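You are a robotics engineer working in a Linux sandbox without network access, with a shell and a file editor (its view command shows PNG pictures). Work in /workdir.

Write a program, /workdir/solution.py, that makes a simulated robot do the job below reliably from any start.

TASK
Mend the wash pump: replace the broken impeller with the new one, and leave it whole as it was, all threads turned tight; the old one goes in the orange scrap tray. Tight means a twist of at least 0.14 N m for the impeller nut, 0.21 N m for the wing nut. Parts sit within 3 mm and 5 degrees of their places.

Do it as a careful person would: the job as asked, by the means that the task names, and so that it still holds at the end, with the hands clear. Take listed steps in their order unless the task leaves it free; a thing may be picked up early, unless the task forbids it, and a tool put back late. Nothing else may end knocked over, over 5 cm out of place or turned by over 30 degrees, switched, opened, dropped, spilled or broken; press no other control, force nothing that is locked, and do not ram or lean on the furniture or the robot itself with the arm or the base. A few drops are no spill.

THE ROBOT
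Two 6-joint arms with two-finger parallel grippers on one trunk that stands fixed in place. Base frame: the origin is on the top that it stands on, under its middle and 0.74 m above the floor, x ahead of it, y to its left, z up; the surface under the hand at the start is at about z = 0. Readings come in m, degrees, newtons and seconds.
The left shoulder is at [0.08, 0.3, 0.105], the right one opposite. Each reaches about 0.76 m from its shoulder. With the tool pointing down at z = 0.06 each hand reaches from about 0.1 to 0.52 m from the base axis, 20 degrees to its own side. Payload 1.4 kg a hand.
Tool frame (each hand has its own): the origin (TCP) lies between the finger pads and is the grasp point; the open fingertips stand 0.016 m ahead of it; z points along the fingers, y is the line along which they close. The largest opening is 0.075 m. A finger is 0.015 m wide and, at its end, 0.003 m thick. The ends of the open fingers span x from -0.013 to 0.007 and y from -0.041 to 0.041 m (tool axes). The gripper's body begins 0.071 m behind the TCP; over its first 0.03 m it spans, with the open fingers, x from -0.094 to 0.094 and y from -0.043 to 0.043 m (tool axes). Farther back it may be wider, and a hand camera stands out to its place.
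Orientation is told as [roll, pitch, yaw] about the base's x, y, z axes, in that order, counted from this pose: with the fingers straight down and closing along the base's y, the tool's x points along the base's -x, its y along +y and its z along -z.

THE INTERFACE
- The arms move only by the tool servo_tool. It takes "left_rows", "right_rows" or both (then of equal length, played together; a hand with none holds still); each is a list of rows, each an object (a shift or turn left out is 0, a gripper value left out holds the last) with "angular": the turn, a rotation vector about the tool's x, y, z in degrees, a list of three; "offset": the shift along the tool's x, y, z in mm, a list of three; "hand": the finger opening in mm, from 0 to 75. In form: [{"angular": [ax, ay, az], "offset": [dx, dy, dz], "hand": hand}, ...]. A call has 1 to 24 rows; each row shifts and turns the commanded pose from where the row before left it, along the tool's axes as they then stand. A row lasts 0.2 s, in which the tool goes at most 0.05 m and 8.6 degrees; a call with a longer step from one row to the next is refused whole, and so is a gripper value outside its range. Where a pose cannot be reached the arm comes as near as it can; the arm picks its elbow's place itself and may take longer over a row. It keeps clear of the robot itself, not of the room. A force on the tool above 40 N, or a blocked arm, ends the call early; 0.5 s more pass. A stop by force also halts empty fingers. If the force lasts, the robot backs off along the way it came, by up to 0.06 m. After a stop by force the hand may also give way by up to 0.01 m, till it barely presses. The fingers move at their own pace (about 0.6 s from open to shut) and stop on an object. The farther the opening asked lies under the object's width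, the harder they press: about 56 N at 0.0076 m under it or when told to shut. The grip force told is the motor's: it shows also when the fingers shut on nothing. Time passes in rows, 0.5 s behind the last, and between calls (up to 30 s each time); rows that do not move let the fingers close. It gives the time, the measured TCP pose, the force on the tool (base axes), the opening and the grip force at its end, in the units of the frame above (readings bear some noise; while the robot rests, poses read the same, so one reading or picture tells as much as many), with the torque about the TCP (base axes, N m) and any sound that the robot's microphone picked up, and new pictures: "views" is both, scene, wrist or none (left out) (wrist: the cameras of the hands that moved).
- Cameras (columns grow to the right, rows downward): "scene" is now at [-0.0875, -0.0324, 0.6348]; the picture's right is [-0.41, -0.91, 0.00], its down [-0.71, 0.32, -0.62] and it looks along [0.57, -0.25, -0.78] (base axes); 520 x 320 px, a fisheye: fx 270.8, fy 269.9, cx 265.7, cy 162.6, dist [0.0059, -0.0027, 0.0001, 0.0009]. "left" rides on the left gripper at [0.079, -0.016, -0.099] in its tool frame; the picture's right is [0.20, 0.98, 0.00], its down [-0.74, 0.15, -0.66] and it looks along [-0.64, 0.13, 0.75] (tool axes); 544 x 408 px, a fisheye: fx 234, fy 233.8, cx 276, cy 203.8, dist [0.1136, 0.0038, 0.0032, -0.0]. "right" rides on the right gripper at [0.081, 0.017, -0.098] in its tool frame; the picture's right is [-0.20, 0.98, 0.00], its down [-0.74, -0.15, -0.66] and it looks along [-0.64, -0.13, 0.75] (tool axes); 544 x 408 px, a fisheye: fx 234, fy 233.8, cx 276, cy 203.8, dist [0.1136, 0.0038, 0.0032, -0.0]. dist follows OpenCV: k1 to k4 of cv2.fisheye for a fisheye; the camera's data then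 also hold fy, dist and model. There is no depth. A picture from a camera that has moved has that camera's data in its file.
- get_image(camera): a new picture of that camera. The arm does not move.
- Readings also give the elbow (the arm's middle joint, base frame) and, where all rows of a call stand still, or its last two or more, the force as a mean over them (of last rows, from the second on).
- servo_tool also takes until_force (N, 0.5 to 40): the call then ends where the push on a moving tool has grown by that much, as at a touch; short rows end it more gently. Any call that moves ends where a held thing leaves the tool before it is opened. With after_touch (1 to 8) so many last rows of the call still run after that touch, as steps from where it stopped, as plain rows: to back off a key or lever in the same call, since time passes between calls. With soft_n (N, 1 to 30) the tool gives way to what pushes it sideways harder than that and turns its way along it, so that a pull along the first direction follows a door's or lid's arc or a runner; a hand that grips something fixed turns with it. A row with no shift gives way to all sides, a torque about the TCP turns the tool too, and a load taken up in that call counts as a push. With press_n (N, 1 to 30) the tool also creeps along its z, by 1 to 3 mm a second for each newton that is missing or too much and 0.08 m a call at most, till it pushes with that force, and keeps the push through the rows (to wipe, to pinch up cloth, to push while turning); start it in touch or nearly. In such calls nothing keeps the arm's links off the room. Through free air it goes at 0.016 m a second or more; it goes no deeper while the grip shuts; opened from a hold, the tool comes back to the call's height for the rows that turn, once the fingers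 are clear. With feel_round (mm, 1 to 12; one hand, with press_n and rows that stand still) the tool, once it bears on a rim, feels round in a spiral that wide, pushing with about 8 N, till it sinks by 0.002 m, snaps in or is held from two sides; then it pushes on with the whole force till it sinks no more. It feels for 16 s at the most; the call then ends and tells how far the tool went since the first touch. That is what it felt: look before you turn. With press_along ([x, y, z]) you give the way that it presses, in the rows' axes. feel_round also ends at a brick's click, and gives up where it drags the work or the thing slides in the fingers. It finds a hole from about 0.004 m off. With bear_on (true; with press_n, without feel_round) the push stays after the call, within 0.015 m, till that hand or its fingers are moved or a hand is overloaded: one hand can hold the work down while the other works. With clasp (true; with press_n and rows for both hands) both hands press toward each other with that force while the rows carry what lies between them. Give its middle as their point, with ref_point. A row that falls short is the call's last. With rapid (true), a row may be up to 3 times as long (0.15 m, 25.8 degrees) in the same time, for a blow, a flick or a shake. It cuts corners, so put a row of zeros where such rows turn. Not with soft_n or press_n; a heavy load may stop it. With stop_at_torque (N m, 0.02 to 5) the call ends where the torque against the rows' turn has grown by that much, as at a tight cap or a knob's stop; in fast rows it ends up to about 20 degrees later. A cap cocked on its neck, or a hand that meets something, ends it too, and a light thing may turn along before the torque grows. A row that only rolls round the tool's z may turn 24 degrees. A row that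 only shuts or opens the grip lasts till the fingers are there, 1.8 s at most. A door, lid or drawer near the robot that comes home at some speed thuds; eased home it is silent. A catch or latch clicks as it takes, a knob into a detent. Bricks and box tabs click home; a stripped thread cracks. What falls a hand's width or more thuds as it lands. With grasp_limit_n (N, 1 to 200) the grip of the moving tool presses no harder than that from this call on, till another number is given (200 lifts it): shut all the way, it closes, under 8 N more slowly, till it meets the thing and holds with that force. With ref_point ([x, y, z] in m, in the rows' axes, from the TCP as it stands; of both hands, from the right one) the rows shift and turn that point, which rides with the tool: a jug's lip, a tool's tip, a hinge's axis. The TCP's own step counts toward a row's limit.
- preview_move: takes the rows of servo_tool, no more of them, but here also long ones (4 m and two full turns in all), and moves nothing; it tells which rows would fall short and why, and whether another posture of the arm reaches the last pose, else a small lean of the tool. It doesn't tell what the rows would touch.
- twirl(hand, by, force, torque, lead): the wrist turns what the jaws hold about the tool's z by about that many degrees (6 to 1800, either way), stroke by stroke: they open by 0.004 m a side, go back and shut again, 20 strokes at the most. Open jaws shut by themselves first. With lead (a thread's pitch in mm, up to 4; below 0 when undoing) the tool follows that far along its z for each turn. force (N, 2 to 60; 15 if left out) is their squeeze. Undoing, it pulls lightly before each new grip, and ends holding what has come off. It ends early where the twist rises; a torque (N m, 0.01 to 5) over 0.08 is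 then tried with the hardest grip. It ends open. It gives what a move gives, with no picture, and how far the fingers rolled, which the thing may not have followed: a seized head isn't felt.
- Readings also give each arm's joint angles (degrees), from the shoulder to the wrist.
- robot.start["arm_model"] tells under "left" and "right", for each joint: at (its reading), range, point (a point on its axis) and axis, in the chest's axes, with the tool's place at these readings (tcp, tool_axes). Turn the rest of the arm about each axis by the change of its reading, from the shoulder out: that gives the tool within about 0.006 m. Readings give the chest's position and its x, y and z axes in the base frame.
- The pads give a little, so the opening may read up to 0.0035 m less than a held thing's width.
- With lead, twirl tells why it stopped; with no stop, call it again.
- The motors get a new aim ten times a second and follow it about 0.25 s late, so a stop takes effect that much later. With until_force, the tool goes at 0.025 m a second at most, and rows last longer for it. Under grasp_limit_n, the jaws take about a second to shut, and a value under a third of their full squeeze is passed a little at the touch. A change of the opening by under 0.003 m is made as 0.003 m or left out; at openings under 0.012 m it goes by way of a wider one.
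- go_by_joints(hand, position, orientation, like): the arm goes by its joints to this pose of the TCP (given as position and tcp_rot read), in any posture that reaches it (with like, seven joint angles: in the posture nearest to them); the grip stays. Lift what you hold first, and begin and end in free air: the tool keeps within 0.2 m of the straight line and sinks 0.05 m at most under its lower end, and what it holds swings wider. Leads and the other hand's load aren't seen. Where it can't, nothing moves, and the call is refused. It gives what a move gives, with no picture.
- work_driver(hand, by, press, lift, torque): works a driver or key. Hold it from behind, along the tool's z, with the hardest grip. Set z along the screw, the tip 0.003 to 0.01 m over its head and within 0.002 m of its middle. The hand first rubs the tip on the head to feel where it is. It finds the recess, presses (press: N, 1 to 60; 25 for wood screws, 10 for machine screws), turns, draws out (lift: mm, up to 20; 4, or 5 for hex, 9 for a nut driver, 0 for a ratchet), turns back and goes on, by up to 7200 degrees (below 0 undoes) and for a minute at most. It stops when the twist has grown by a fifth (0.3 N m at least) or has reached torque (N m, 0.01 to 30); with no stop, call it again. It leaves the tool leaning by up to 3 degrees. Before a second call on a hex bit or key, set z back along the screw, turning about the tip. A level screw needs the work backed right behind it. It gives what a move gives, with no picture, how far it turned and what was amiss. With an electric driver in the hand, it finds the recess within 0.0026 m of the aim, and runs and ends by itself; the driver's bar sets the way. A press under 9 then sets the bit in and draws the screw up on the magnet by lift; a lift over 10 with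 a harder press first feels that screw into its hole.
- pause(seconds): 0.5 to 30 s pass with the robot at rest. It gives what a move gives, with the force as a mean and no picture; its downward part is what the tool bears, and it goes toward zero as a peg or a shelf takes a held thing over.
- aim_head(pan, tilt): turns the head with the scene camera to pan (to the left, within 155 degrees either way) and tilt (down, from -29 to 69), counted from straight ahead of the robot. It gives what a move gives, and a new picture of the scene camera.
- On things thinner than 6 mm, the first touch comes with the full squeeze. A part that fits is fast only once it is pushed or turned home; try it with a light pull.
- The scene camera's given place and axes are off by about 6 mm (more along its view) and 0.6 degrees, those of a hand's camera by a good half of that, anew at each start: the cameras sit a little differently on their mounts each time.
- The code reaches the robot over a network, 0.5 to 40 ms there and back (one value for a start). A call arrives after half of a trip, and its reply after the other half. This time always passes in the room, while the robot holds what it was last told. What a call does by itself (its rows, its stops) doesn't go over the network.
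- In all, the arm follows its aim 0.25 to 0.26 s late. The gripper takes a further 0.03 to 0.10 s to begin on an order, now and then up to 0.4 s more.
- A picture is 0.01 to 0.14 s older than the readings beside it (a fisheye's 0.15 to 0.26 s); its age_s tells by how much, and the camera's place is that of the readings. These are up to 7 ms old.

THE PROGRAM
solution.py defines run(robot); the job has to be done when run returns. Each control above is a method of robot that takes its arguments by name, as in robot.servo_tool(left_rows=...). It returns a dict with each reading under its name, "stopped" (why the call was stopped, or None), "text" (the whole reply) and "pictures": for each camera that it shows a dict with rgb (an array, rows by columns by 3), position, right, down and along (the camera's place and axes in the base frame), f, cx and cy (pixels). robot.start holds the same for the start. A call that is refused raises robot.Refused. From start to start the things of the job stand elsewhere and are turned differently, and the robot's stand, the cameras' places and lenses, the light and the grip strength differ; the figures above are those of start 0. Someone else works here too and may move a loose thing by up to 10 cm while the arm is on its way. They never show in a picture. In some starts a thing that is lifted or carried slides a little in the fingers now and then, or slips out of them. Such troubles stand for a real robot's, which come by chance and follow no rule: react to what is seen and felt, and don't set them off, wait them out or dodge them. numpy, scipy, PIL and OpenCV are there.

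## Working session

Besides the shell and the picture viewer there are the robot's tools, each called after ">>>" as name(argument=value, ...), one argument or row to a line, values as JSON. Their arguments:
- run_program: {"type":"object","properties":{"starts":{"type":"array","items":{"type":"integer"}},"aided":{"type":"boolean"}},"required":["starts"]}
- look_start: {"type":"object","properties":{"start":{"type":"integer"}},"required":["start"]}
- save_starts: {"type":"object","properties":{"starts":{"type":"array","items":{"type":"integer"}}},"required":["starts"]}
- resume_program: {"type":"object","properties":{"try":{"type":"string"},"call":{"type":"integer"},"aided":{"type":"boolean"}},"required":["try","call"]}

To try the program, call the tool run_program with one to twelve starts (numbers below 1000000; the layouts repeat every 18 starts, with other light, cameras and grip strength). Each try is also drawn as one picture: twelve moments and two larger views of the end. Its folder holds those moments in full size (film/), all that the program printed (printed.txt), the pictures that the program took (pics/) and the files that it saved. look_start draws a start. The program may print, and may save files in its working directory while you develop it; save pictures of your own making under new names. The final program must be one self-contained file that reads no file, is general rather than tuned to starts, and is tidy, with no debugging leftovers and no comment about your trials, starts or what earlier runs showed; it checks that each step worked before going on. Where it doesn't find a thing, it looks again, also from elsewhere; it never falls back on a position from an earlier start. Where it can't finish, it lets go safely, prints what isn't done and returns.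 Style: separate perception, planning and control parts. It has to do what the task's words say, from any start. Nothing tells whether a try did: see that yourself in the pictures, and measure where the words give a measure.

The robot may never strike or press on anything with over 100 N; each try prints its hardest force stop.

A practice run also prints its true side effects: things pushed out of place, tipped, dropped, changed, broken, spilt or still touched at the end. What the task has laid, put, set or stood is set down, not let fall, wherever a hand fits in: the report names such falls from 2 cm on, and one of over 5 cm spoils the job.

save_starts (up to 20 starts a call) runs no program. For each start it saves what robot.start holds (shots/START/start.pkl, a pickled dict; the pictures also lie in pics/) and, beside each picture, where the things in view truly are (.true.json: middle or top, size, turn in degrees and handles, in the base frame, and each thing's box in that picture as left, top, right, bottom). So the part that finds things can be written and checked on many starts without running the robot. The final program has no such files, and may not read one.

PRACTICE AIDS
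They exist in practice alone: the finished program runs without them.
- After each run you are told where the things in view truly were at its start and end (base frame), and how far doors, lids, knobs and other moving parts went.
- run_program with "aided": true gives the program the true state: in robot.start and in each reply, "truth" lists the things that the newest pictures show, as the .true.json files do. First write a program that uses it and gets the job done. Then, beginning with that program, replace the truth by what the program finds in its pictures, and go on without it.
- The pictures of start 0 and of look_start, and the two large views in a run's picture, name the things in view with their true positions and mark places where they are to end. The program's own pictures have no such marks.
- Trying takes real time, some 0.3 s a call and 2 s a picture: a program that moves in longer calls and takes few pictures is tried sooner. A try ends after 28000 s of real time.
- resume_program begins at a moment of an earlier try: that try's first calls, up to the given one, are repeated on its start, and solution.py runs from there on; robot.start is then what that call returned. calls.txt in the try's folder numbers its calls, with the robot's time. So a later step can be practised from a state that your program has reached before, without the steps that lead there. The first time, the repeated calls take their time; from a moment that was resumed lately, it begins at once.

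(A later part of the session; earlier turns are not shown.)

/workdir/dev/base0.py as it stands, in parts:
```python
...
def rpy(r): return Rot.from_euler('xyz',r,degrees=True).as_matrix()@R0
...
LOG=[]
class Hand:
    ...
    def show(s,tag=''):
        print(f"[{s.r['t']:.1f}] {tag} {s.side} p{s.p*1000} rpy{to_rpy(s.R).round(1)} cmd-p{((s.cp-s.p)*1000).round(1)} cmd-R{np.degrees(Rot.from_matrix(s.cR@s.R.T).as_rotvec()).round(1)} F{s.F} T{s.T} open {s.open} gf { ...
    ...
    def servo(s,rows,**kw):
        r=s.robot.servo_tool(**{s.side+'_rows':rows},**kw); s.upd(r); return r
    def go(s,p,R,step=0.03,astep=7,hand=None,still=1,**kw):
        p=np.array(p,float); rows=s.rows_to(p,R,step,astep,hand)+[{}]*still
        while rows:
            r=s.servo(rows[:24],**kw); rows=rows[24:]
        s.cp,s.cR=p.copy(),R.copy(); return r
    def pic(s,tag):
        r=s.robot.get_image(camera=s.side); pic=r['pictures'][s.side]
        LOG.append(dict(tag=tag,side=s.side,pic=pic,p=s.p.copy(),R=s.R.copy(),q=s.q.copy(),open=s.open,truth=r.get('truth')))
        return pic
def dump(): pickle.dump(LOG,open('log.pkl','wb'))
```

View /workdir/v/a.png

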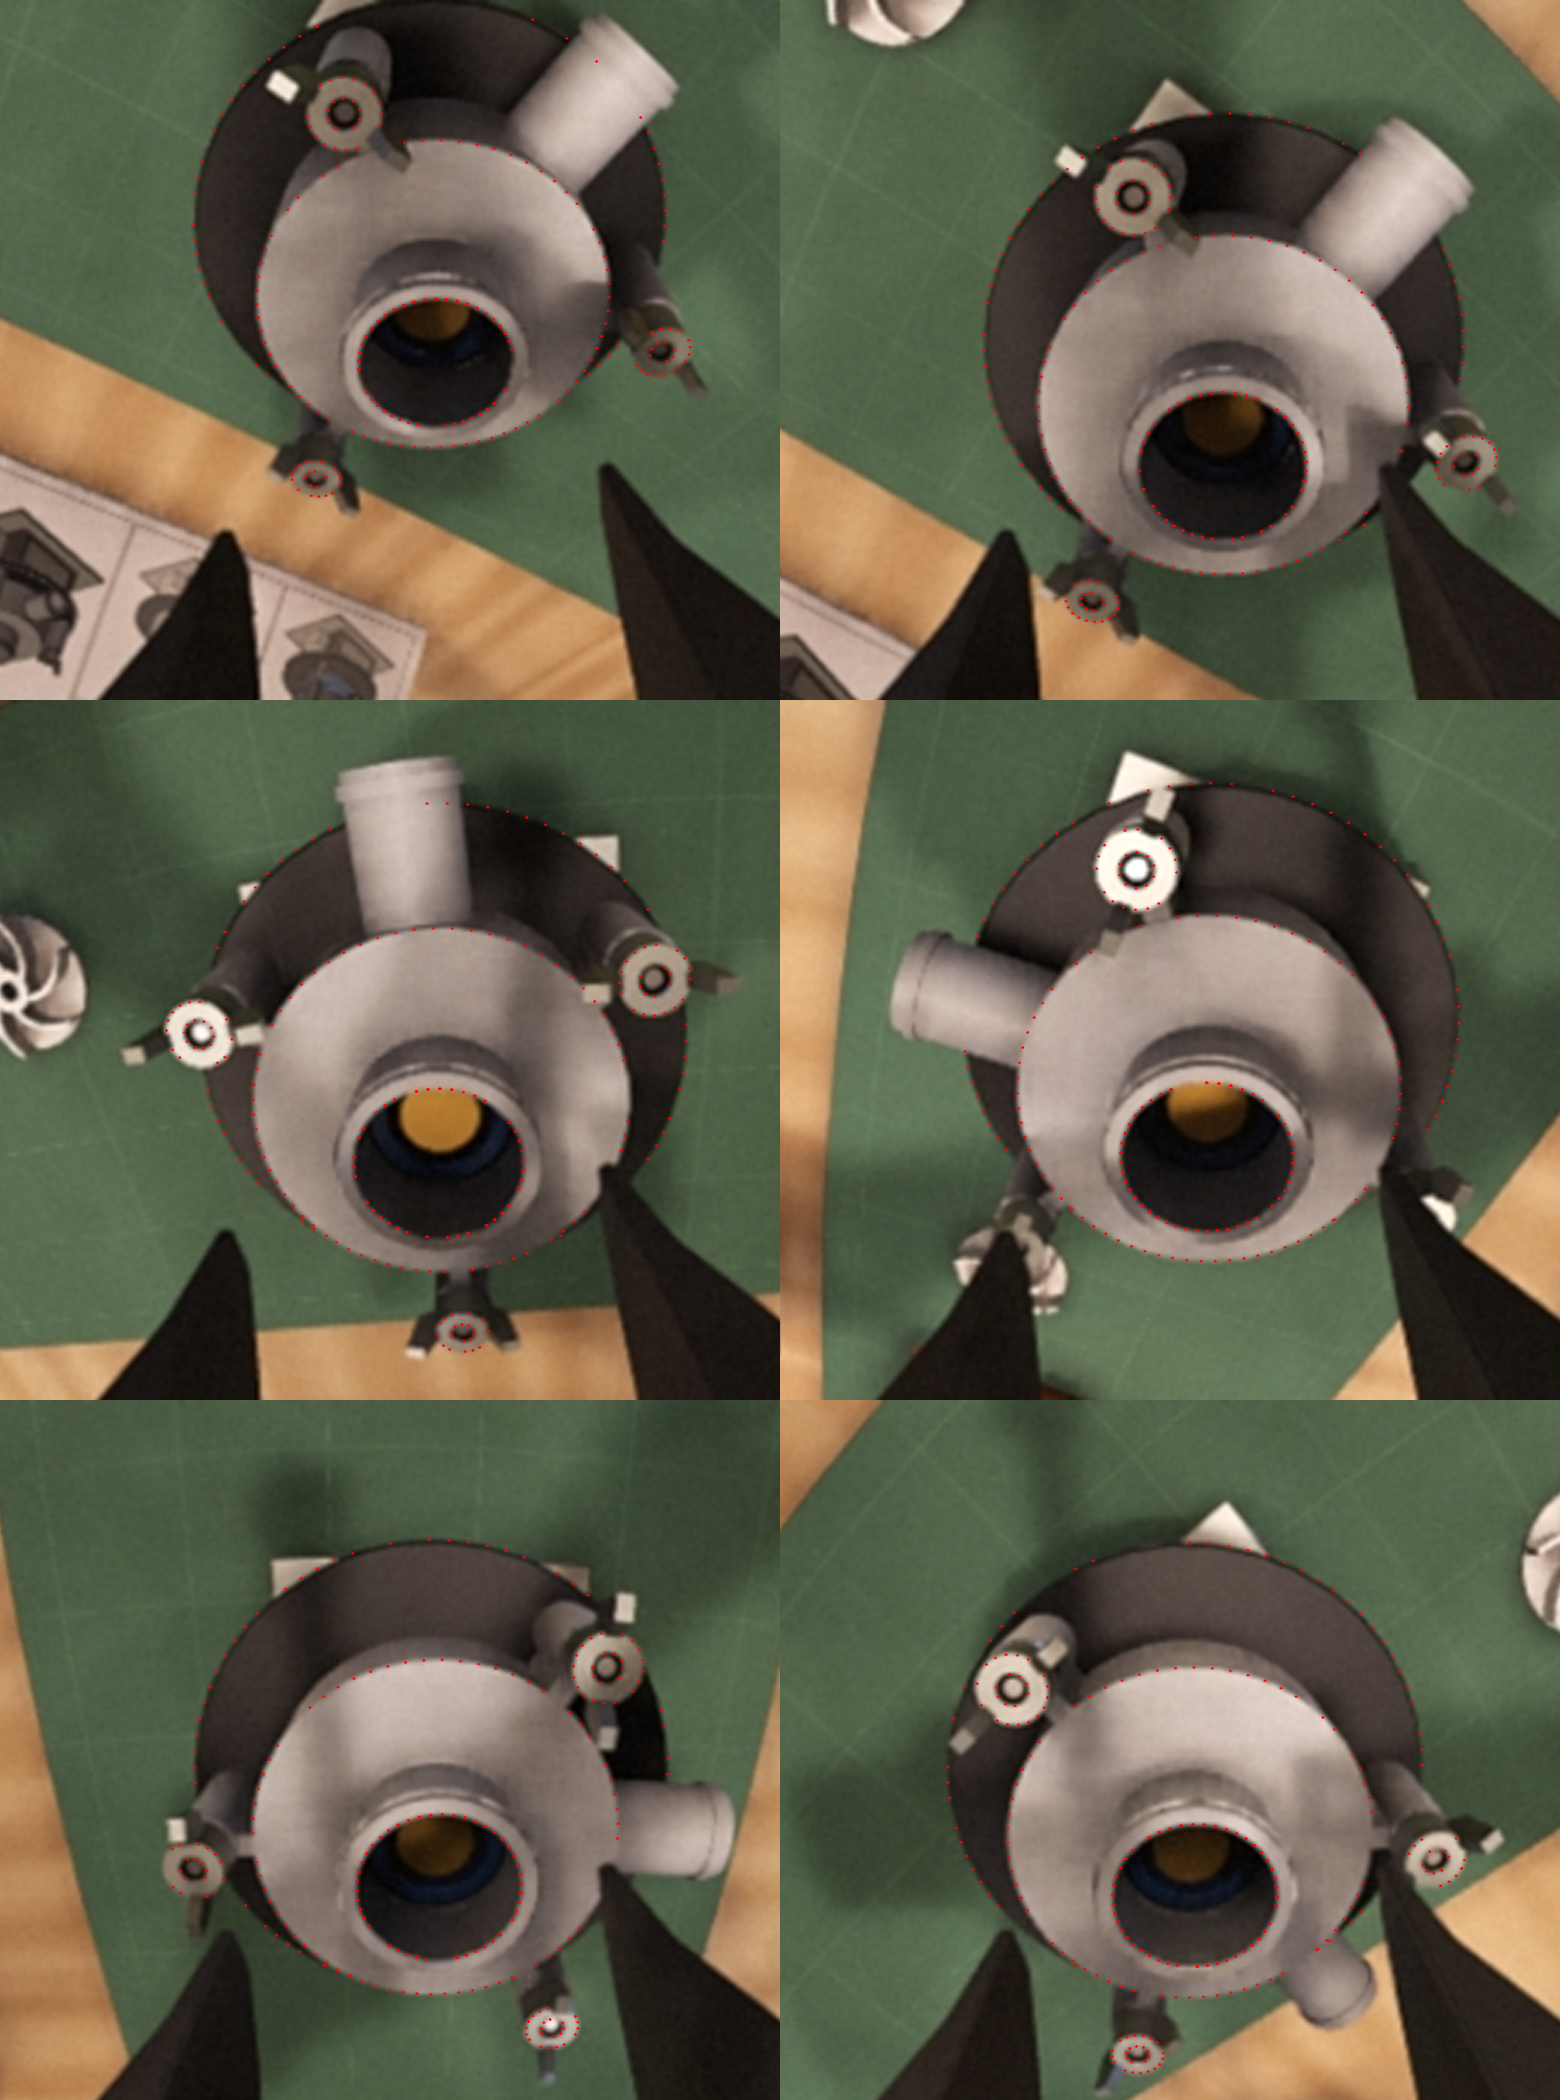

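```bash
cd /workdir; cat > dev/t2.py <<'E'
def run(robot):
    H={s:Hand(robot,s) for s in ('left','right')}
    T={t['name']:t for t in robot.start['truth']}; c=np.array(T['wash pump motor']['centre']); c[2]=0
    LOG.append(dict(start={k:v for k,v in robot.start.items()}))
    rng=np.random.default_rng(1)
    try:
      for side,sg in (('right',-1),('left',1)):
        h=H[side]; home=(h.cp.copy(),h.cR.copy())
        b=np.array([0.06,0.3*sg,0]); az=np.degrees(np.arctan2(*(c-b)[1::-1])); u=(c-b)/np.linalg.norm(c-b); v=np.array([-u[1],u[0],0])
        h.go([0.33,0.3*sg,0.19],rpy([0,-15,0]))
        for (a,l,z,tilt,yaw) in [(0,0,.19,18,0),(0,0,.175,15,45),(0,0,.175,12,90),(-.05,0,.175,12,90),(-.03,.04,.18,15,60),(0,-.05,.18,18,20),(0.04,0,.18,22,0),(-.05,0,.18,10,0),(0,0,.175,15,-45),(0,0,.175,12,-90),(-.05,-.02,.175,10,-90),(0,.05,.19,20,-30),(0.02,0,.24,35,0),(-0.06,0,.24,25,0)]:
            R=Rot.from_rotvec(-v*np.radians(tilt)).as_matrix()@rpy([0,0,az+yaw])
            h.go(c+a*u+l*v+[0,0,z],R,still=2); h.show(); h.pic('cal')
            if 'short' in h.r['text'] or h.r['stopped']: print(h.r['text'])
        h.go(np.array([0.26,c[1]+0.2*sg,0.19]),rpy([0,-15,0]))
        for (dx,dy,z,yaw) in [(0,.14,.06,40),(0.05,.16,.1,-20),(-0.1,.14,.06,30)]:
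            h.go(c+[dx,dy*sg,z],rpy([0,0,-sg*yaw]),still=2); h.show(); h.pic('low')
        h.go(c+[0,.2*sg,.07],rpy([0,0,0]),still=2)
        for o in (0,20,45,75):
            h.servo([{'hand':o}]+[{}]*2); h.show('grip'); h.pic('finger')
        if side=='right':
          for d in [(1,0,0),(1,0,0),(1,0,0),(1,0,0),(-1,0,0),(-1,0,0),(-1,0,0),(-1,0,0),(0,0,1),(0,0,1),(0,0,1),(0,0,-1),(0,0,-1),(0,0,-1),(0,1,0),(0,1,0),(0,-1,0),(0,-1,0),(10,0,15),(0,0,0),(-10,0,-15),(0,0,0)]:
            h.cp=h.cp+h.cR@np.array(d)/1000; h.servo([{'offset':list(d)},{}]); h.show(str(d))
          print(h.r['text'])
        h.go([0.33,0.3*sg,0.15],rpy([0,-15,0]))
    finally: dump()
E
cat dev/base0.py dev/t2.py > solution.py
```

```text
(no output)
```

>>> run_program(
  starts=[0,1,5],
  aided=true,
)

```text
start 0: the program ran to its end; ended at 121 s after 114 calls; force stops 0; side effects: none; picture: runs/003_start0/film.png
truly, at the start (base frame, m): new impeller middle [0.222, -0.261, 0.015], turned 57.0 degrees; guide ring middle [0.26, -0.1, 0.091], turned -90.0 degrees; pump housing middle [0.253, -0.1, 0.104], turned -90.0 degrees; wing nut middle [0.32, -0.1, 0.12], turned -90.0 degrees; wing nut middle [0.226, -0.051, 0.12], turned -90.0 degrees; wing nut middle [0.226, -0.149, 0.12], turned -90.0 degrees; scrap top [0.229, -0.386, 0.012], turned 171.0 degrees; orange scrap tray middle [0.229, -0.386, 0.019], turned 171.0 degrees; wash pump motor middle [0.26, -0.1, 0.065], turned -90.0 degrees; pump leaflet middle [0.602, -0.124, 0.133], turned -90.0 degrees; green parts board middle [0.27, -0.1, 0.004], turned -90.0 degrees; teal t-shirt middle [0.311, -0.667, 0.032], its own corners (two of the hem, then the upper outer ends) [[0.315, -0.746, 0.001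], [0.307, -0.674, 0.001], [0.409, -0.618, 0.001], [0.234, -0.722, 0.001]], the middle of its top edge [0.333, -0.583, 0.005], 21% lying open
truly, at the end (base frame, m): new impeller middle [0.222, -0.261, 0.015], turned 58.0 degrees; pump housing middle [0.239, -0.1, 0.104], turned -73.0 degrees; wing nut middle [0.303, -0.081, 0.12], turned -73.0 degrees; wing nut middle [0.198, -0.061, 0.12], turned -61.0 degrees; wing nut middle [0.226, -0.155, 0.12], turned -74.0 degrees; scrap top [0.229, -0.386, 0.012], turned 171.0 degrees; orange scrap tray middle [0.229, -0.386, 0.019], turned 171.0 degrees; wash pump motor middle [0.245, -0.098, 0.065], turned -73.0 degrees; green parts board middle [0.27, -0.1, 0.004], turned -90.0 degrees; pump leaflet middle [0.602, -0.124, 0.133], turned -90.0 degrees; teal t-shirt middle [0.311, -0.667, 0.032], its own corners (two of the hem, then the upper outer ends) [[0.315, -0.746, 0.001], [0.307, -0.674, 0.001], [0.409, -0.618, 0.001], [0.234, -0.722, 0.001]], the middle of its top edge [0.333, -0.583, 0.005], 21% lying open
 rpy[  10.6   -2.3 -146.4] cmd-p[24.8 -4.7  2.1] cmd-R[-0.1 -2.7 -7. ] F[ 0.7 -1.  -0.4] T[0.02 0.   0.02] open 0.075 gf 0.1 q[ 72.   31.5   0.   53.6  84.1  90.6 -74.3] stop=None
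[94.3]  left p[190.9 -66.1 175.7] rpy[   8.7   -2.4 -147.3] cmd-p[28.9  1.9 -0.7] cmd-R[ 0.1 -2.7 -6.1] F[-0.4  0.4  0.5] T[-0.02  0.04 -0.02] open 0.075 gf 0.1 q[ 76.8  22.3   0.   66.4  82.4  90.7 -70.4] stop=None
[97.1]  left p[275.5 -68.2 187. ] rpy[  7.6 -17.1 -88.2] cmd-p[29.2 -9.4  3. ] cmd-R[-0.2 -2.6 -6. ] F[-1.5  2.7 -0.9] T[0.01 0.04 0.02] open 0.075 gf 0.1 q[ 61.9  30.3   0.   51.5  79.6  89.4 -25.1] stop=None
[99.1]  left p[ 248.6 -113.   237. ] rpy[ -2.7 -33.4 -55.9] cmd-p[20.3 -4.9  3. ] cmd-R[-0.3 -2.7 -6. ] F[ 0.6 -2.3  2.8] T[ 0.04 -0.02 -0.02] open 0.075 gf 0.1 q[65.6 26.1  0.  49.4 71.2 92.6  8.1] stop=None
[100.7]  left p[206.2 -46.3 239.6] rpy[ -2.2 -23.9 -56.5] cmd-p[27.  -0.   0.4] cmd-R[ 0.1 -2.3 -6. ] F[ 1.  -1.5  2.1] T[ 0.01 -0.02 -0.02] open 0.075 gf 0.1 q[66.9 16.7  0.  58.8 80.5 92.   9.5] stop=None
[105.8]  left p[215.8  51.9  61.3] rpy[  0.9   2.8 -32.2] cmd-p[ 44.2 -11.9  -1.3] cmd-R[-2.4 -1.7 -7.8] F[2.9 8.7 5.1] T[-0.98  0.12  0.57] open 0.0741 gf 0.1 q[54.5 17.6  0.  99.3 66.  89.8 22.2] stop=None
[108.6]  left p[264.   67.6  95.6] rpy[ 0.9  2.4 26. ] cmd-p[46.  -7.6  4.4] cmd-R[ 0.1 -2.6 -6. ] F[-0.5 -0.7 -0.4] T[-0.01 -0.02 -0.03] open 0.075 gf 0.1 q[40.2 13.2  0.  97.  71.6 88.1 66.2] stop=None
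[111.2]  left p[115.6  32.5  64.1] rpy[ -0.8   1.9 -22.8] cmd-p[44.4  7.5 -4.1] cmd-R[-0.1 -2.1 -7.2] F[0.1 0.6 0.6] T[ 0.06 -0.02  0.  ] open 0.075 gf 0.2 q[ 70.2   8.5   0.  109.7  62.5  88.   47.4] stop=None
[114.7] grip left p[207.5 102.2  68.4] rpy[-0.1  2.5  6.3] cmd-p[52.5 -2.2  1.6] cmd-R[ 0.2 -2.5 -6.3] F[ 0.9 -0.6  0.3] T[ 0.02 -0.01  0.  ] open 0.0 gf 37.8 q[ 44.1   2.8   0.  115.2  63.4  88.   50.3] stop=None
[116.1] grip left p[207.4 102.1  68.6] rpy[-0.1  2.5  6.2] cmd-p[52.6 -2.1  1.4] cmd-R[ 0.2 -2.5 -6.2] F[ 0.2  0.2 -0.8] T[-0.03  0.   -0.01] open 0.0201 gf 0.1 q[ 44.1   2.8   0.  115.1  63.5  88.   50.3] stop=None
[117.5] grip left p[207.4 102.1  68.5] rpy[-0.1  2.5  6.2] cmd-p[52.6 -2.1  1.5] cmd-R[ 0.2 -2.5 -6.2] F[0.7 0.7 0.8] T[0.03 0.02 0.  ] open 0.0451 gf 0.1 q[ 44.1   2.9   0.  115.1  63.5  88.   50.3] stop=None
[118.9] grip left p[207.3 102.   68.5] rpy[-0.1  2.5  6.2] cmd-p[52.7 -2.   1.5] cmd-R[ 0.2 -2.5 -6.2] F[-0.1  0.1 -0.3] T[ 0.    0.02 -0.02] open 0.075 gf 0.0 q[ 44.1   2.9   0.  115.1  63.5  88.   50.3] stop=None

start 1: the program ran to its end; ended at 118 s after 114 calls; force stops 1, the hardest at 46 N; side effects: none; picture: runs/003_start1/film.png
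truly, at the start (base frame, m): new impeller middle [0.136, -0.203, 0.015], turned -54.0 degrees; guide ring middle [0.26, 0.0, 0.091], turned -90.0 degrees; pump housing middle [0.253, 0.0, 0.104], turned -90.0 degrees; wing nut middle [0.32, 0.0, 0.12], turned -90.0 degrees; wing nut middle [0.226, 0.049, 0.12], turned -90.0 degrees; wing nut middle [0.226, -0.049, 0.12], turned -90.0 degrees; scrap top [0.25, -0.31, 0.012], turned -90.0 degrees; orange scrap tray middle [0.25, -0.31, 0.019], turned -90.0 degrees; teal t-shirt middle [0.311, -0.567, 0.032], its own corners (two of the hem, then the upper outer ends) [[0.315, -0.646, 0.001], [0.307, -0.574, 0.001], [0.409, -0.518, 0.001], [0.234, -0.622, 0.001]], the middle of its top edge [0.333, -0.483, 0.005], 21% lying open; wash pump motor middle [0.26, 0.0, 0.065], turned -90.0 degrees; green parts board middle [0.27, 0.0, 0.004], turned -90.0 degrees; pump leaflet middle [0.595, 0.0, 0.133], turned -90.0 degrees
truly, at the end (base frame, m): new impeller middle [0.136, -0.203, 0.015], turned -54.0 degrees; guide ring middle [0.231, -0.01, 0.091], turned -99.0 degrees; pump housing middle [0.224, -0.01, 0.104], turned -97.0 degrees; wing nut middle [0.29, -0.018, 0.12], turned -97.0 degrees; wing nut middle [0.203, 0.042, 0.12], turned -89.0 degrees; wing nut middle [0.19, -0.055, 0.12], turned -100.0 degrees; scrap top [0.25, -0.31, 0.012], turned -90.0 degrees; orange scrap tray middle [0.25, -0.31, 0.019], turned -90.0 degrees; teal t-shirt middle [0.311, -0.567, 0.032], its own corners (two of the hem, then the upper outer ends) [[0.315, -0.646, 0.001], [0.307, -0.574, 0.001], [0.409, -0.518, 0.001], [0.234, -0.622, 0.001]], the middle of its top edge [0.333, -0.483, 0.005], 21% lying open; wash pump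 motor middle [0.231, -0.011, 0.065], turned -97.0 degrees; green parts board middle [0.27, 0.0, 0.004], turned -90.0 degrees; pump leaflet middle [0.595, 0.0, 0.133], turned -90.0 degrees
82.3] stop=None
[92.7]  left p[215.5  29.2 174.4] rpy[  10.2    0.  -146.7] cmd-p[0.1 1.3 0.6] cmd-R[0.2 0.1 0.4] F[-0.4  1.4 -1.5] T[-0.04  0.01 -0.04] open 0.075 gf 0.1 q[ 69.2   1.7   0.   92.4  75.9  92.1 -77.7] stop=None
[95.5]  left p[300.2  29.1 190.3] rpy[ 10.4 -16.8 -88.1] cmd-p[ 1.4 -1.4 -0.3] cmd-R[-0.4  0.1  0.2] F[-1.9  2.  -0.7] T[ 0.02 -0.01  0.  ] open 0.075 gf 0.1 q[ 51.8  11.1   0.   77.6  71.6  88.7 -34.6] stop=None
[97.4]  left p[270.6 -16.1 237.7] rpy[ -0.1 -34.4 -56.6] cmd-p[ 0.5 -0.5  2.3] cmd-R[-0.5 -0.4  0.3] F[ 1.4 -1.4  0.2] T[ 0.04  0.02 -0.02] open 0.075 gf 0.1 q[56.2  5.6  0.  76.4 63.5 89.6 -0.3] stop=None
[98.9]  left p[226.4  48.9 239.1] rpy[  0.2 -25.2 -56.5] cmd-p[0.3 1.  0.9] cmd-R[0.1 0.3 0.1] F[ 0.9 -2.   1.1] T[ 0.   -0.02  0.  ] open 0.075 gf 0.0 q[56.6 -2.1  0.  80.9 76.  90.3  0.1] stop=None
[103.8]  left p[259.1 140.8  61.1] rpy[  0.2  -0.2 -39.8] cmd-p[ 0.9 -0.8 -1.1] cmd-R[-0.   0.3 -0.2] F[ 0.8  0.  -0.1] T[ 0.03  0.02 -0.02] open 0.075 gf 0.0 q[ 38.9   7.5   0.  111.3  61.   90.2  -0.9] stop=None
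[106.5]  left p[309.8 160.   98.8] rpy[ 0.1 -0.2 19.8] cmd-p[0.2 0.  1.2] cmd-R[-0.2  0.2  0.2] F[-1.   0.5 -0.7] T[-0.01  0.   -0.02] open 0.075 gf 0.1 q[23.3 10.   0.  99.7 70.3 90.2 43.1] stop=None
[108.7]  left p[193.5 147.3  65.9] rpy[  5.7  -6.6 -21.8] cmd-p[-33.5  -7.3  -5.9] cmd-R[-2.2  8.4 -8.5] F[2.2 2.7 1.4] T[-0.26  0.03  0.17] open 0.0717 gf 0.1 q[ 49.7  -8.1   0.  125.   59.9  98.1  28. ] stop=stopped in row 9 (left hand): the force on the tool passed its limit at 46 N (the readings are from after the stop); the commanded pose is now the measured one
[112.2] grip left p[278.7 217.9  88.9] rpy[ 1.5 -7.6  7.5] cmd-p[-18.7 -17.9 -18.9] cmd-R[-2.   7.5 -7.6] F[ 0.4  0.  -0.3] T[ 0.    0.02 -0.01] open 0.0 gf 39.2 q[ 19.2  -5.    0.  116.7  62.1  94.7  26.5] stop=None
[113.5] grip left p[278.7 217.9  88.9] rpy[ 1.5 -7.6  7.5] cmd-p[-18.7 -17.9 -18.9] cmd-R[-2.   7.5 -7.6] F[ 0.8  0.6 -0.1] T[-0.01 -0.03 -0.03] open 0.0201 gf 0.1 q[ 19.2  -5.    0.  116.7  62.1  94.7  26.5] stop=None
[114.8] grip left p[278.7 217.9  88.9] rpy[ 1.5 -7.6  7.5] cmd-p[-18.7 -17.9 -18.9] cmd-R[-2.   7.5 -7.6] F[0.3 0.6 0.6] T[-0.01  0.    0.  ] open 0.0451 gf 0.1 q[ 19.2  -5.    0.  116.7  62.1  94.7  26.5] stop=None
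[116.2] grip left p[278.7 217.9  88.9] rpy[ 1.5 -7.6  7.5] cmd-p[-18.7 -17.9 -18.9] cmd-R[-2.   7.5 -7.6] F[ 0.  -0.2 -0.6] T[ 0.04 -0.01 -0.01] open 0.075 gf 0.0 q[ 19.2  -5.    0.  116.7  62.1  94.7  26.5] stop=None

start 5: the program ran to its end; ended at 118 s after 114 calls; force stops 0; side effects: none; picture: runs/003_start5/film.png
truly, at the start (base frame, m): new impeller middle [0.254, -0.142, 0.015], turned -99.0 degrees; guide ring middle [0.26, 0.05, 0.091], turned -90.0 degrees; pump housing middle [0.253, 0.05, 0.104], turned -90.0 degrees; wing nut middle [0.32, 0.05, 0.12], turned -90.0 degrees; wing nut middle [0.226, 0.099, 0.12], turned -90.0 degrees; wing nut middle [0.226, 0.001, 0.12], turned -90.0 degrees; scrap top [0.25, -0.26, 0.012], turned -90.0 degrees; orange scrap tray middle [0.25, -0.26, 0.019], turned -90.0 degrees; teal t-shirt middle [0.311, -0.517, 0.032], its own corners (two of the hem, then the upper outer ends) [[0.315, -0.596, 0.001], [0.307, -0.524, 0.001], [0.409, -0.468, 0.001], [0.234, -0.572, 0.001]], the middle of its top edge [0.333, -0.433, 0.005], 21% lying open; wash pump motor middle [0.26, 0.05, 0.065], turned -90.0 degrees; green parts board middle [0.27, 0.05, 0.004], turned -90.0 degrees; pump leaflet middle [0.595, 0.05, 0.133], turned -90.0 degrees
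truly, at the end (base frame, m): new impeller middle [0.254, -0.142, 0.015], turned -99.0 degrees; guide ring middle [0.24, 0.043, 0.091], turned -89.0 degrees; pump housing middle [0.233, 0.043, 0.104], turned -89.0 degrees; wing nut middle [0.299, 0.044, 0.12], turned -89.0 degrees; wing nut middle [0.204, 0.092, 0.12], turned -43.0 degrees; wing nut middle [0.205, -0.006, 0.12], turned -92.0 degrees; scrap top [0.25, -0.26, 0.012], turned -90.0 degrees; orange scrap tray middle [0.25, -0.26, 0.019], turned -90.0 degrees; teal t-shirt middle [0.311, -0.517, 0.032], its own corners (two of the hem, then the upper outer ends) [[0.315, -0.596, 0.001], [0.307, -0.524, 0.001], [0.409, -0.468, 0.001], [0.234, -0.572, 0.001]], the middle of its top edge [0.333, -0.433, 0.005], 21% lying open; wash pump motor middle [0.239, 0.043, 0.065], turned -89.0 degrees; green parts board middle [0.27, 0.05, 0.004], turned -90.0 degrees; pump leaflet middle [0.595, 0.05, 0.133], turned -90.0 degrees
 12.2   -0.3 -141.2] cmd-p[ 0.2  0.3 -0.1] cmd-R[ 0.3 -0.1 -0.1] F[ 1.5 -1.7  0.5] T[-0.01  0.01  0.05] open 0.0749 gf 0.1 q[ 60.    0.9   0.   93.5  73.5  91.6 -81.3] stop=None
[93.0]  left p[213.   74.5 174.1] rpy[  10.2   -0.3 -141.7] cmd-p[0.1 2.  0.9] cmd-R[ 0.3 -0.1  0.4] F[ 1.  -1.5  0.7] T[-0.03  0.04 -0.01] open 0.0749 gf 0.0 q[ 66.2  -6.7   0.  100.5  76.3  92.2 -75.7] stop=None
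[95.7]  left p[298.4  82.4 189.4] rpy[ 10.5 -17.  -83.2] cmd-p[ 0.6 -1.2  0.6] cmd-R[-0.2  0.1  0.2] F[-1.1  2.3 -0.6] T[ 0.01  0.   -0.03] open 0.0749 gf 0.1 q[ 46.1   2.    0.   88.2  70.   88.4 -35.3] stop=None
[97.7]  left p[270.9  35.5 239.6] rpy[  0.  -34.6 -51.8] cmd-p[ 1.6 -1.1  0.4] cmd-R[-0.3 -0.2  0.5] F[ 0.2 -0.1 -0.9] T[-0.05 -0.01 -0.01] open 0.0749 gf 0.1 q[51.3 -3.5  0.  85.4 63.5 89.7 -0.4] stop=None
[99.2]  left p[222.8  97.5 240.7] rpy[  0.1 -25.5 -51.5] cmd-p[-0.3 -0.6 -0.7] cmd-R[0.3 0.4 0.1] F[ 0.5 -1.   1.1] T[ 0.   -0.02 -0.02] open 0.0749 gf 0.1 q[ 51.2 -10.9   0.   88.3  77.1  89.9  -0.2] stop=None
[103.8]  left p[260.1 190.4  61.4] rpy[  0.2   0.  -39.8] cmd-p[-0.1 -0.4 -1.4] cmd-R[-0.2  0.1 -0.2] F[-0.1 -1.   0.5] T[0.03 0.   0.03] open 0.0749 gf 0.2 q[ 30.6   1.8   0.  117.4  60.8  90.2  -9.2] stop=None
[106.6]  left p[308.5 210.3  99.4] rpy[ 0.  -0.2 19.8] cmd-p[ 1.5 -0.3  0.6] cmd-R[-0.1  0.2  0.2] F[-2.3  0.9 -0.7] T[ 0.01 -0.02  0.02] open 0.0749 gf 0.1 q[ 14.5   6.1   0.  104.   69.8  90.1  34.4] stop=None
[109.1]  left p[164.8 194.   60.3] rpy[  2.1  -1.1 -28.3] cmd-p[-4.8 -4.  -0.3] cmd-R[-1.3  2.  -1.7] F[3.4 2.2 1.4] T[-0.4   0.03  0.41] open 0.0745 gf 0.0 q[ 43.6 -16.8   0.  133.5  62.7  92.4  15.3] stop=None
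[112.7] grip left p[260.1 252.1  69.4] rpy[0.1 0.  0. ] cmd-p[-0.1 -2.1  0.6] cmd-R[-0.1  0.   0. ] F[0.6 0.4 0.7] T[0.   0.   0.01] open 0.0 gf 39.6 q[ 11.2  -3.6   0.  120.8  62.8  90.1  11.2] stop=None
[114.1] grip left p[260.2 252.1  69.4] rpy[0.1 0.  0.1] cmd-p[-0.2 -2.1  0.6] cmd-R[-0.1 -0.  -0.1] F[-0.2 -0.1  0.4] T[-0.02 -0.02  0.  ] open 0.0202 gf 0.0 q[ 11.1  -3.6   0.  120.8  62.8  90.1  11.2] stop=None
[115.4] grip left p[260.2 252.2  69.4] rpy[0.1 0.  0.1] cmd-p[-0.2 -2.2  0.6] cmd-R[-0.1 -0.  -0.1] F[ 0.6 -0.6  0.1] T[ 0.02  0.02 -0.02] open 0.045 gf 0.0 q[ 11.1  -3.6   0.  120.8  62.8  90.1  11.2] stop=None
[116.7] grip left p[260.2 252.2  69.4] rpy[0.1 0.  0.1] cmd-p[-0.2 -2.2  0.6] cmd-R[-0.1 -0.  -0.1] F[ 0.6  0.  -0.6] T[0.   0.01 0.01] open 0.0749 gf 0.0 q[ 11.1  -3.6   0.  120.8  62.8  90.1  11.2] stop=None
```

```bash
cd /workdir; cut -c1-215 runs/003_start1/printed.txt | sed -n '1,66p'; sed -n '15,18p' runs/003_start0/printed.txt | cut -c1-215
```

```text
[4.5]  right p[259.6  -1.  190.6] rpy[ -0.2 -18.1  56. ] cmd-p[ 0.4  1.  -0.6] cmd-R[0.  0.2 0.4] F[-0.6 -1.1  0.7] T[ 0.02  0.01 -0.03] open 0.075 gf 0.1 q[56.4 14.2  0.  73.1 74.6 90.3  0.4] stop=None
[6.8]  right p[259.3  -0.8 175. ] rpy[-10.4 -10.7 101.8] cmd-p[0.7 0.8 0. ] cmd-R[-0.1 -0.3  0.4] F[1.5 1.9 0.9] T[ 0.04  0.05 -0.03] open 0.075 gf 0.1 q[ 61.3  13.8   0.   77.6  73.7  91.1 -39.6] stop=None
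[9.1]  right p[260.8   1.2 174.8] rpy[-12.1  -0.2 146.1] cmd-p[-0.8 -1.2  0.2] cmd-R[-0.2 -0.1  0.2] F[1.2 1.5 0. ] T[ 0.04 -0.01 -0.02] open 0.075 gf 0.0 q[ 63.8  10.2   0.   83.3  74.5  91.4 -82.4] stop=None
[10.4]  right p[231.3 -40.4 174.5] rpy[-11.8  -0.3 146.8] cmd-p[ 1.  -1.2  0.5] cmd-R[ 0.  -0.4 -0.5] F[1.9 0.9 0.7] T[0.02 0.04 0.03] open 0.075 gf 0.1 q[ 65.4  -0.8   0.   95.2  73.9  91.4 -81.5] stop=None
[12.4]  right p[208.5  -3.1 179.8] rpy[-12.7  -7.4 117.7] cmd-p[1.6 0.3 0.2] cmd-R[ 0.2 -0.3 -0.6] F[-0.8 -2.6 -1.5] T[-0.02  0.04  0.03] open 0.075 gf 0.1 q[ 70.6   7.1   0.   85.   73.6  93.3 -46.7] stop=None
[14.5]  right p[301.4 -29.1 180.3] rpy[ -6.5 -16.7  77.4] cmd-p[ 0.2  1.4 -0.3] cmd-R[ 0.2  0.1 -0.1] F[-2.  -2.1 -3.1] T[ 0.   -0.01  0.04] open 0.075 gf 0.0 q[ 50.6  13.6   0.   76.4  72.2  88.4 -25.6] stop=None
[16.0]  right p[280.1  32.7 180.4] rpy[  0.3 -22.   56.4] cmd-p[ 2.1  0.6 -0.4] cmd-R[-0.2 -0.2 -0.2] F[ 0.5 -0.7  0.3] T[0.03 0.03 0.03] open 0.075 gf 0.1 q[56.4 19.   0.  69.8 69.2 89.7  0. ] stop=None
[17.6]  right p[233.8 -40.2 179.8] rpy[ -0.1 -10.3  56.7] cmd-p[-1.5 -1.4  0.2] cmd-R[-0.2  0.2 -0.4] F[1.2 1.1 0.5] T[-0.02 -0.01 -0.04] open 0.075 gf 0.0 q[56.3 10.4  0.  79.8 79.5 90.1 -0.4] stop=None
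[19.9]  right p[259.1  -1.6 175.7] rpy[ 10.5 -10.6  10.9] cmd-p[ 0.9  1.6 -0.7] cmd-R[ 0.2  0.1 -0.5] F[ 0.4 -0.1  0.4] T[-0.04  0.    0.01] open 0.075 gf 0.0 q[51.2 13.7  0.  77.5 73.9 88.7 39.6] stop=None
[22.2]  right p[260.4  -0.  174.8] rpy[ 12.   -0.1 -33.5] cmd-p[-0.4  0.   0.2] cmd-R[ 0.1  0.1 -0.2] F[1.2 1.4 1.2] T[-0.05 -0.05  0.04] open 0.075 gf 0.0 q[48.6 10.1  0.  83.4 74.6 88.5 82.3] stop=None
[23.6]  right p[249.9 -51.5 174.7] rpy[ 10.2  -0.2 -34. ] cmd-p[-1.  -1.2  0.3] cmd-R[-0.1  0.3  0.3] F[0.7 1.2 2. ] T[ 0.01 -0.09 -0.01] open 0.075 gf 0.0 q[43.6  1.8  0.  92.3 76.  88.1 77.8] stop=None
[26.3]  right p[216.6  26.4 190.4] rpy[ 10.3 -16.9  24.5] cmd-p[ 1.8  1.3 -0.4] cmd-R[ 0.1 -0.3  0.2] F[-1.4 -1.4 -1.6] T[0.   0.04 0.02] open 0.075 gf 0.1 q[61.1 11.1  0.  77.7 71.6 91.5 34.8] stop=None
[28.2]  right p[270.2  16.2 238.7] rpy[  0.1 -34.4  56. ] cmd-p[0.9 0.4 1.3] cmd-R[ 0.5 -0.4  0.3] F[1.2 1.3 0.9] T[-0.05 -0.01 -0.05] open 0.075 gf 0.1 q[56.4  5.7  0.  76.2 63.7 90.1  0.3] stop=None
[29.7]  right p[227.7 -49.5 239.5] rpy[  0.  -25.2  56.6] cmd-p[-1.  -0.4  0.5] cmd-R[-0.2  0.1 -0.3] F[-0.6 -0.8 -1.4] T[0.03 0.01 0.01] open 0.075 gf 0.0 q[56.1 -2.   0.  80.7 76.1 89.8 -0.4] stop=None
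[34.6]  right p[ 260.3 -141.1   60.4] rpy[ 0.1  0.1 39.6] cmd-p[-0.3  1.1 -0.4] cmd-R[-0.  -0.1  0.4] F[ 0.1 -0.2  1. ] T[-0.01  0.03  0.  ] open 0.075 gf 0.2 q[ 38.6   8.    0.  110.9  61.2  89.9  -1. ] stop=None
[37.3]  right p[ 311.1 -160.6   98.5] rpy[  0.1  -0.2 -19.4] cmd-p[-1.1  0.6  1.5] cmd-R[-0.   0.2 -0.6] F[-1.  -0.1 -1.3] T[0.01 0.02 0.03] open 0.075 gf 0.0 q[23.1 10.1  0.  99.5 70.2 90.  42.5] stop=None
[39.9]  right p[ 168.3 -148.9   60. ] rpy[-3.4 -1.5 27.4] cmd-p[-8.3  8.9  0. ] cmd-R[2.3 2.9 2.6] F[ 7.  -5.5  4.2] T[ 0.69  0.31 -0.69] open 0.0741 gf 0.1 q[ 52.   -8.2   0.  126.9  61.3  93.7  24.7] stop=None
[43.3] grip right p[ 259.4 -201.3   70. ] rpy[-0.1 -0.2  0.1] cmd-p[0.6 1.3 0. ] cmd-R[ 0.1  0.2 -0.1] F[-1.   0.5 -0.1] T[0.04 0.01 0.  ] open 0.0 gf 38.4 q[ 22.2  -0.7   0.  117.9  62.7  90.2  22.1] stop=None
[44.6] grip right p[ 259.4 -201.4   70. ] rpy[-0.1 -0.1  0.1] cmd-p[0.6 1.4 0. ] cmd-R[ 0.1  0.1 -0.1] F[ 0.  -0.9  0.1] T[-0.01 -0.03 -0.02] open 0.0201 gf 0.0 q[ 22.2  -0.7   0.  117.9  62.7  90.2  22.1] stop=None
[46.0] grip right p[ 259.4 -201.4   70. ] rpy[-0.1 -0.1  0.1] cmd-p[0.6 1.4 0. ] cmd-R[ 0.1  0.1 -0.1] F[ 0.   0.2 -0.7] T[ 0.02 -0.02 -0.02] open 0.0451 gf 0.0 q[ 22.1  -0.7   0.  117.9  62.7  90.2  22.1] stop=None
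[47.3] grip right p[ 259.4 -201.5   70. ] rpy[-0.1 -0.1  0.1] cmd-p[0.6 1.5 0. ] cmd-R[ 0.1  0.1 -0.1] F[ 0.8 -0.1 -0.3] T[ 0.02 -0.01 -0.01] open 0.075 gf 0.1 q[ 22.1  -0.7   0.  117.9  62.7  90.2  22.1] stop=None
[48.2] (1, 0, 0) right p[ 258.6 -200.9   69.7] rpy[-0.1 -0.1  0.2] cmd-p[0.4 0.9 0.3] cmd-R[ 0.1  0.1 -0.2] F[1.8 0.  0.3] T[0.01 0.03 0.04] open 0.075 gf 0.0 q[ 22.4  -0.7   0.  118.   62.7  90.2  22.1] stop=None
[49.1] (1, 0, 0) right p[ 258.  -201.3   69.5] rpy[-0.1 -0.1  0.2] cmd-p[0.  1.3 0.5] cmd-R[ 0.1  0.1 -0.2] F[1.3 0.4 1. ] T[-0.03  0.02 -0.02] open 0.075 gf 0.0 q[ 22.4  -0.8   0.  118.1  62.7  90.2  22.1] stop=Non
[50.1] (1, 0, 0) right p[ 257.2 -200.6   69.6] rpy[-0.2  0.   0.3] cmd-p[-0.2  0.6  0.4] cmd-R[ 0.2  0.  -0.3] F[1.4 0.9 0.7] T[-0.01 -0.02  0.  ] open 0.075 gf 0.1 q[ 22.5  -0.9   0.  118.2  62.7  90.2  22.2] stop=
[51.0] (1, 0, 0) right p[ 256.1 -201.3   69.4] rpy[-0.2  0.   0.3] cmd-p[-0.1  1.3  0.6] cmd-R[ 0.2  0.  -0.3] F[1.5 0.2 0.2] T[0.02 0.02 0.03] open 0.075 gf 0.0 q[ 22.5  -1.1   0.  118.5  62.7  90.2  22.2] stop=Non
[51.9] (-1, 0, 0) right p[ 256.3 -201.1   69.4] rpy[-0.2  0.   0.3] cmd-p[0.7 1.1 0.6] cmd-R[ 0.2  0.  -0.3] F[-1.3 -0.3 -1.3] T[-0.02 -0.02  0.02] open 0.075 gf 0.1 q[ 22.5  -1.    0.  118.4  62.7  90.2  22.2] stop
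[52.8] (-1, 0, 0) right p[ 257.5 -201.3   69.3] rpy[-0.2  0.   0.1] cmd-p[0.5 1.3 0.7] cmd-R[ 0.2  0.  -0.1] F[-1.6 -0.1 -1.3] T[0.02 0.03 0.04] open 0.075 gf 0.1 q[ 22.3  -0.9   0.  118.3  62.7  90.2  22.2] stop=No
[53.7] (-1, 0, 0) right p[ 258.  -200.6   69.2] rpy[-0.2  0.   0.2] cmd-p[1.  0.6 0.8] cmd-R[ 0.2  0.  -0.2] F[-1.3 -0.5 -0.2] T[0.   0.01 0.02] open 0.075 gf 0.2 q[ 22.4  -0.7   0.  118.   62.7  90.2  22.2] stop=No
[54.7] (-1, 0, 0) right p[ 258.9 -201.2   69.4] rpy[-0.2  0.   0.1] cmd-p[1.1 1.2 0.6] cmd-R[ 0.2  0.  -0.1] F[-2.2 -1.3 -0.2] T[-0.01  0.01  0.03] open 0.075 gf 0.1 q[ 22.3  -0.5   0.  117.9  62.7  90.2  22.2] stop
[55.6] (0, 0, 1) right p[ 259.2 -200.6   68.9] rpy[-0.2  0.   0.2] cmd-p[0.8 0.6 0.1] cmd-R[ 0.2  0.  -0.2] F[-0.1 -0.2  0.2] T[0.01 0.01 0.03] open 0.075 gf 0.1 q[ 22.4  -0.5   0.  117.9  62.6  90.2  22.2] stop=Non
[56.5] (0, 0, 1) right p[ 259.4 -200.9   68.8] rpy[-0.2 -0.1  0.1] cmd-p[ 0.6  0.9 -0.8] cmd-R[ 0.2  0.1 -0.1] F[0.  0.1 0.7] T[-0.01  0.01  0.02] open 0.075 gf 0.0 q[ 22.3  -0.5   0.  118.   62.5  90.2  22.2] stop=
[57.4] (0, 0, 1) right p[ 259.6 -200.9   67.5] rpy[-0.2  0.   0. ] cmd-p[ 0.4  0.9 -0.5] cmd-R[0.2 0.  0. ] F[0.2 1.4 0.5] T[-0.01  0.06  0.  ] open 0.075 gf 0.1 q[ 22.2  -0.4   0.  118.1  62.2  90.2  22.2] stop=Non
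[58.3] (0, 0, -1) right p[ 259.6 -200.4   67.5] rpy[-0.2  0.   0.1] cmd-p[0.4 0.4 0.5] cmd-R[ 0.2  0.  -0.1] F[-1.3  0.1 -0.5] T[-0.02  0.04 -0.01] open 0.075 gf 0.1 q[ 22.4  -0.3   0.  118.1  62.3  90.2  22.2] stop
[59.2] (0, 0, -1) right p[ 259.5 -200.5   67.5] rpy[-0.2  0.   0.1] cmd-p[0.5 0.5 1.5] cmd-R[ 0.2  0.  -0.1] F[1.7 0.3 0.1] T[-0.03  0.    0.  ] open 0.075 gf 0.1 q[ 22.3  -0.4   0.  118.1  62.2  90.2  22.2] stop=No
[60.1] (0, 0, -1) right p[ 260.4 -200.5   68.9] rpy[-0.1 -0.2  0.1] cmd-p[-0.4  0.5  1.1] cmd-R[ 0.1  0.2 -0.1] F[-1.4  0.9 -2. ] T[-0.01 -0.02  0.  ] open 0.075 gf 0.1 q[ 22.3  -0.4   0.  117.8  62.4  90.2  22.2] s
[61.1] (0, 1, 0) right p[ 260.9 -199.4   69.7] rpy[ 0.  -0.3  0.3] cmd-p[-0.9  0.4  0.3] cmd-R[-0.   0.3 -0.3] F[ 0.9 -0.3 -0.2] T[ 0.   -0.03  0.02] open 0.075 gf 0.2 q[ 22.5  -0.4   0.  117.7  62.4  90.2  22.2] st
[62.0] (0, 1, 0) right p[ 260.1 -198.8   69.5] rpy[ 0.  -0.3  0.3] cmd-p[-0.1  0.8  0.5] cmd-R[-0.   0.3 -0.3] F[ 0.5 -0.8  0.1] T[-0.02  0.    0.03] open 0.075 gf 0.0 q[ 22.7  -0.4   0.  117.7  62.4  90.2  22.3] st
[62.9] (0, -1, 0) right p[ 260.4 -199.    69.4] rpy[-0.1 -0.3  0.3] cmd-p[-0.4  0.   0.6] cmd-R[ 0.1  0.3 -0.3] F[-1.3 -1.7 -1.5] T[-0.02  0.02  0.03] open 0.075 gf 0.1 q[ 22.6  -0.3   0.  117.6  62.4  90.2  22.3] s
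[63.8] (0, -1, 0) right p[ 260.3 -199.9   69.1] rpy[-0.1 -0.3  0. ] cmd-p[-0.3 -0.1  0.9] cmd-R[0.1 0.3 0. ] F[1.6 0.4 0.9] T[-0.01 -0.01 -0.01] open 0.075 gf 0.1 q[ 22.4  -0.4   0.  117.7  62.4  90.2  22.3] stop=No
[64.7] (10, 0, 15) right p[ 249.  -200.8   54.7] rpy[-0.2  0.1  0.3] cmd-p[1.  0.8 0.3] cmd-R[ 0.2 -0.1 -0.3] F[ 1.9 -0.3  0.6] T[0.   0.05 0.02] open 0.075 gf 0.1 q[ 23.2  -1.5   0.  122.4  59.3  90.2  22.9] stop=N
[65.7] (0, 0, 0) right p[ 249.  -200.8   54.7] rpy[-0.2  0.1  0.3] cmd-p[1.  0.8 0.3] cmd-R[ 0.2 -0.1 -0.3] F[ 0.6  0.6 -0.1] T[0.03 0.01 0.05] open 0.075 gf 0.0 q[ 23.2  -1.5   0.  122.4  59.3  90.2  22.9] stop=Non
[66.6] (-10, 0, -15) right p[ 259.6 -199.6   69.6] rpy[ 0.  -0.3 -0.2] cmd-p[ 0.4 -0.4  0.4] cmd-R[0.  0.3 0.2] F[-1.6  0.1 -1.6] T[ 0.   -0.06 -0.06] open 0.075 gf 0.0 q[ 22.4  -0.6   0.  117.9  62.5  90.2  22.6] s
[67.5] (0, 0, 0) right p[ 259.7 -199.6   69.6] rpy[ 0.  -0.3 -0.2] cmd-p[ 0.3 -0.4  0.4] cmd-R[0.  0.3 0.2] F[-2.   0.2 -0.4] T[ 0.01 -0.05  0.01] open 0.075 gf 0.1 q[ 22.4  -0.6   0.  117.9  62.4  90.2  22.6] stop=
t: 67.5
left_position: [0.3974, 0.2979, 0.133]
left_tcp_rot: [-0.3, 0.1, 0.3]
left_wrist_force: [0.2, 0.2, 0.3]
left_mean force: [0.12, 0.07, 0.12]
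left_wrist_torque: [0.03, -0.01, 0.01]
left_opening: 0.075
left_grasp_force: 0.1
left_joint angles: [0.2, 24.9, 0.0, 72.3, 82.8, 89.7, 0.5]
left_elbow: [0.191, 0.3001, 0.345]
right_position: [0.2597, -0.1996, 0.0696]
right_tcp_rot: [0.0, -0.3, -0.2]
right_wrist_force: [-2.0, 0.2, -0.4]
right_mean force: [-1.93, -0.17, -0.52]
right_wrist_torque: [0.01, -0.05, 0.01]
right_opening: 0.075
right_grasp_force: 0.1
right_joint angles: [22.4, -0.6, 0.0, 117.9, 62.4, 90.2, 22.6]
right_elbow: [0.076, -0.293, 0.369]
right joints allow a turn about the tool's z of: [100.0, -150.0]
chest position: [0.0001, -0.0001, 0.105]
chest axes: [[1.0, 0.0, 0.0], [0.0, 1.0, 0.0], [0.0, 0.0, 1.0]]
head pan, tilt: [0.8, 68.8]
[34.9]  right p[ 260.5 -240.4   60.9] rpy[ 0.2 -0.3 39.5] cmd-p[-0.5  0.4 -0.9] cmd-R[-0.3  0.1  0.5] F[-0.9 -3.3  6.7] T[ 0.91 -0.15 -0.15] open 0.0746 gf 0.1 q[ 20.3  -3.    0.  122.2  60.5  89.7 -19.2] stop=None
[37.7]  right p[ 311.8 -259.9   99. ] rpy[  0.2  -0.2 -19.7] cmd-p[-1.8 -0.1  1. ] cmd-R[-0.1  0.3 -0.3] F[0.  0.  0.9] T[-0.01  0.    0.01] open 0.075 gf 0.1 q[  4.9   4.8   0.  105.5  69.4  89.9  24.6] stop=None
[39.7]  right p[ 193.2 -244.9   65.7] rpy[-1.6 -1.6 20.4] cmd-p[-33.2   4.9  -5.7] cmd-R[0.8 2.1 9.6] F[ 7.2 -5.   5. ] T[ 0.75  0.23 -0.54] open 0.0743 gf 0.1 q[ 23.5 -19.    0.  133.6  63.9  91.7   3. ] stop=None
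[43.2] grip right p[ 275.5 -317.3   74.8] rpy[-0.1 -0.2 -7.9] cmd-p[-15.5  17.3  -4.8] cmd-R[0.1 0.2 7.9] F[0.9 0.4 1.3] T[-0.02  0.02  0.02] open 0.0 gf 43.0 q[ -5.1  -1.5   0.  117.6  63.8  90.1   2.8] stop=None
```

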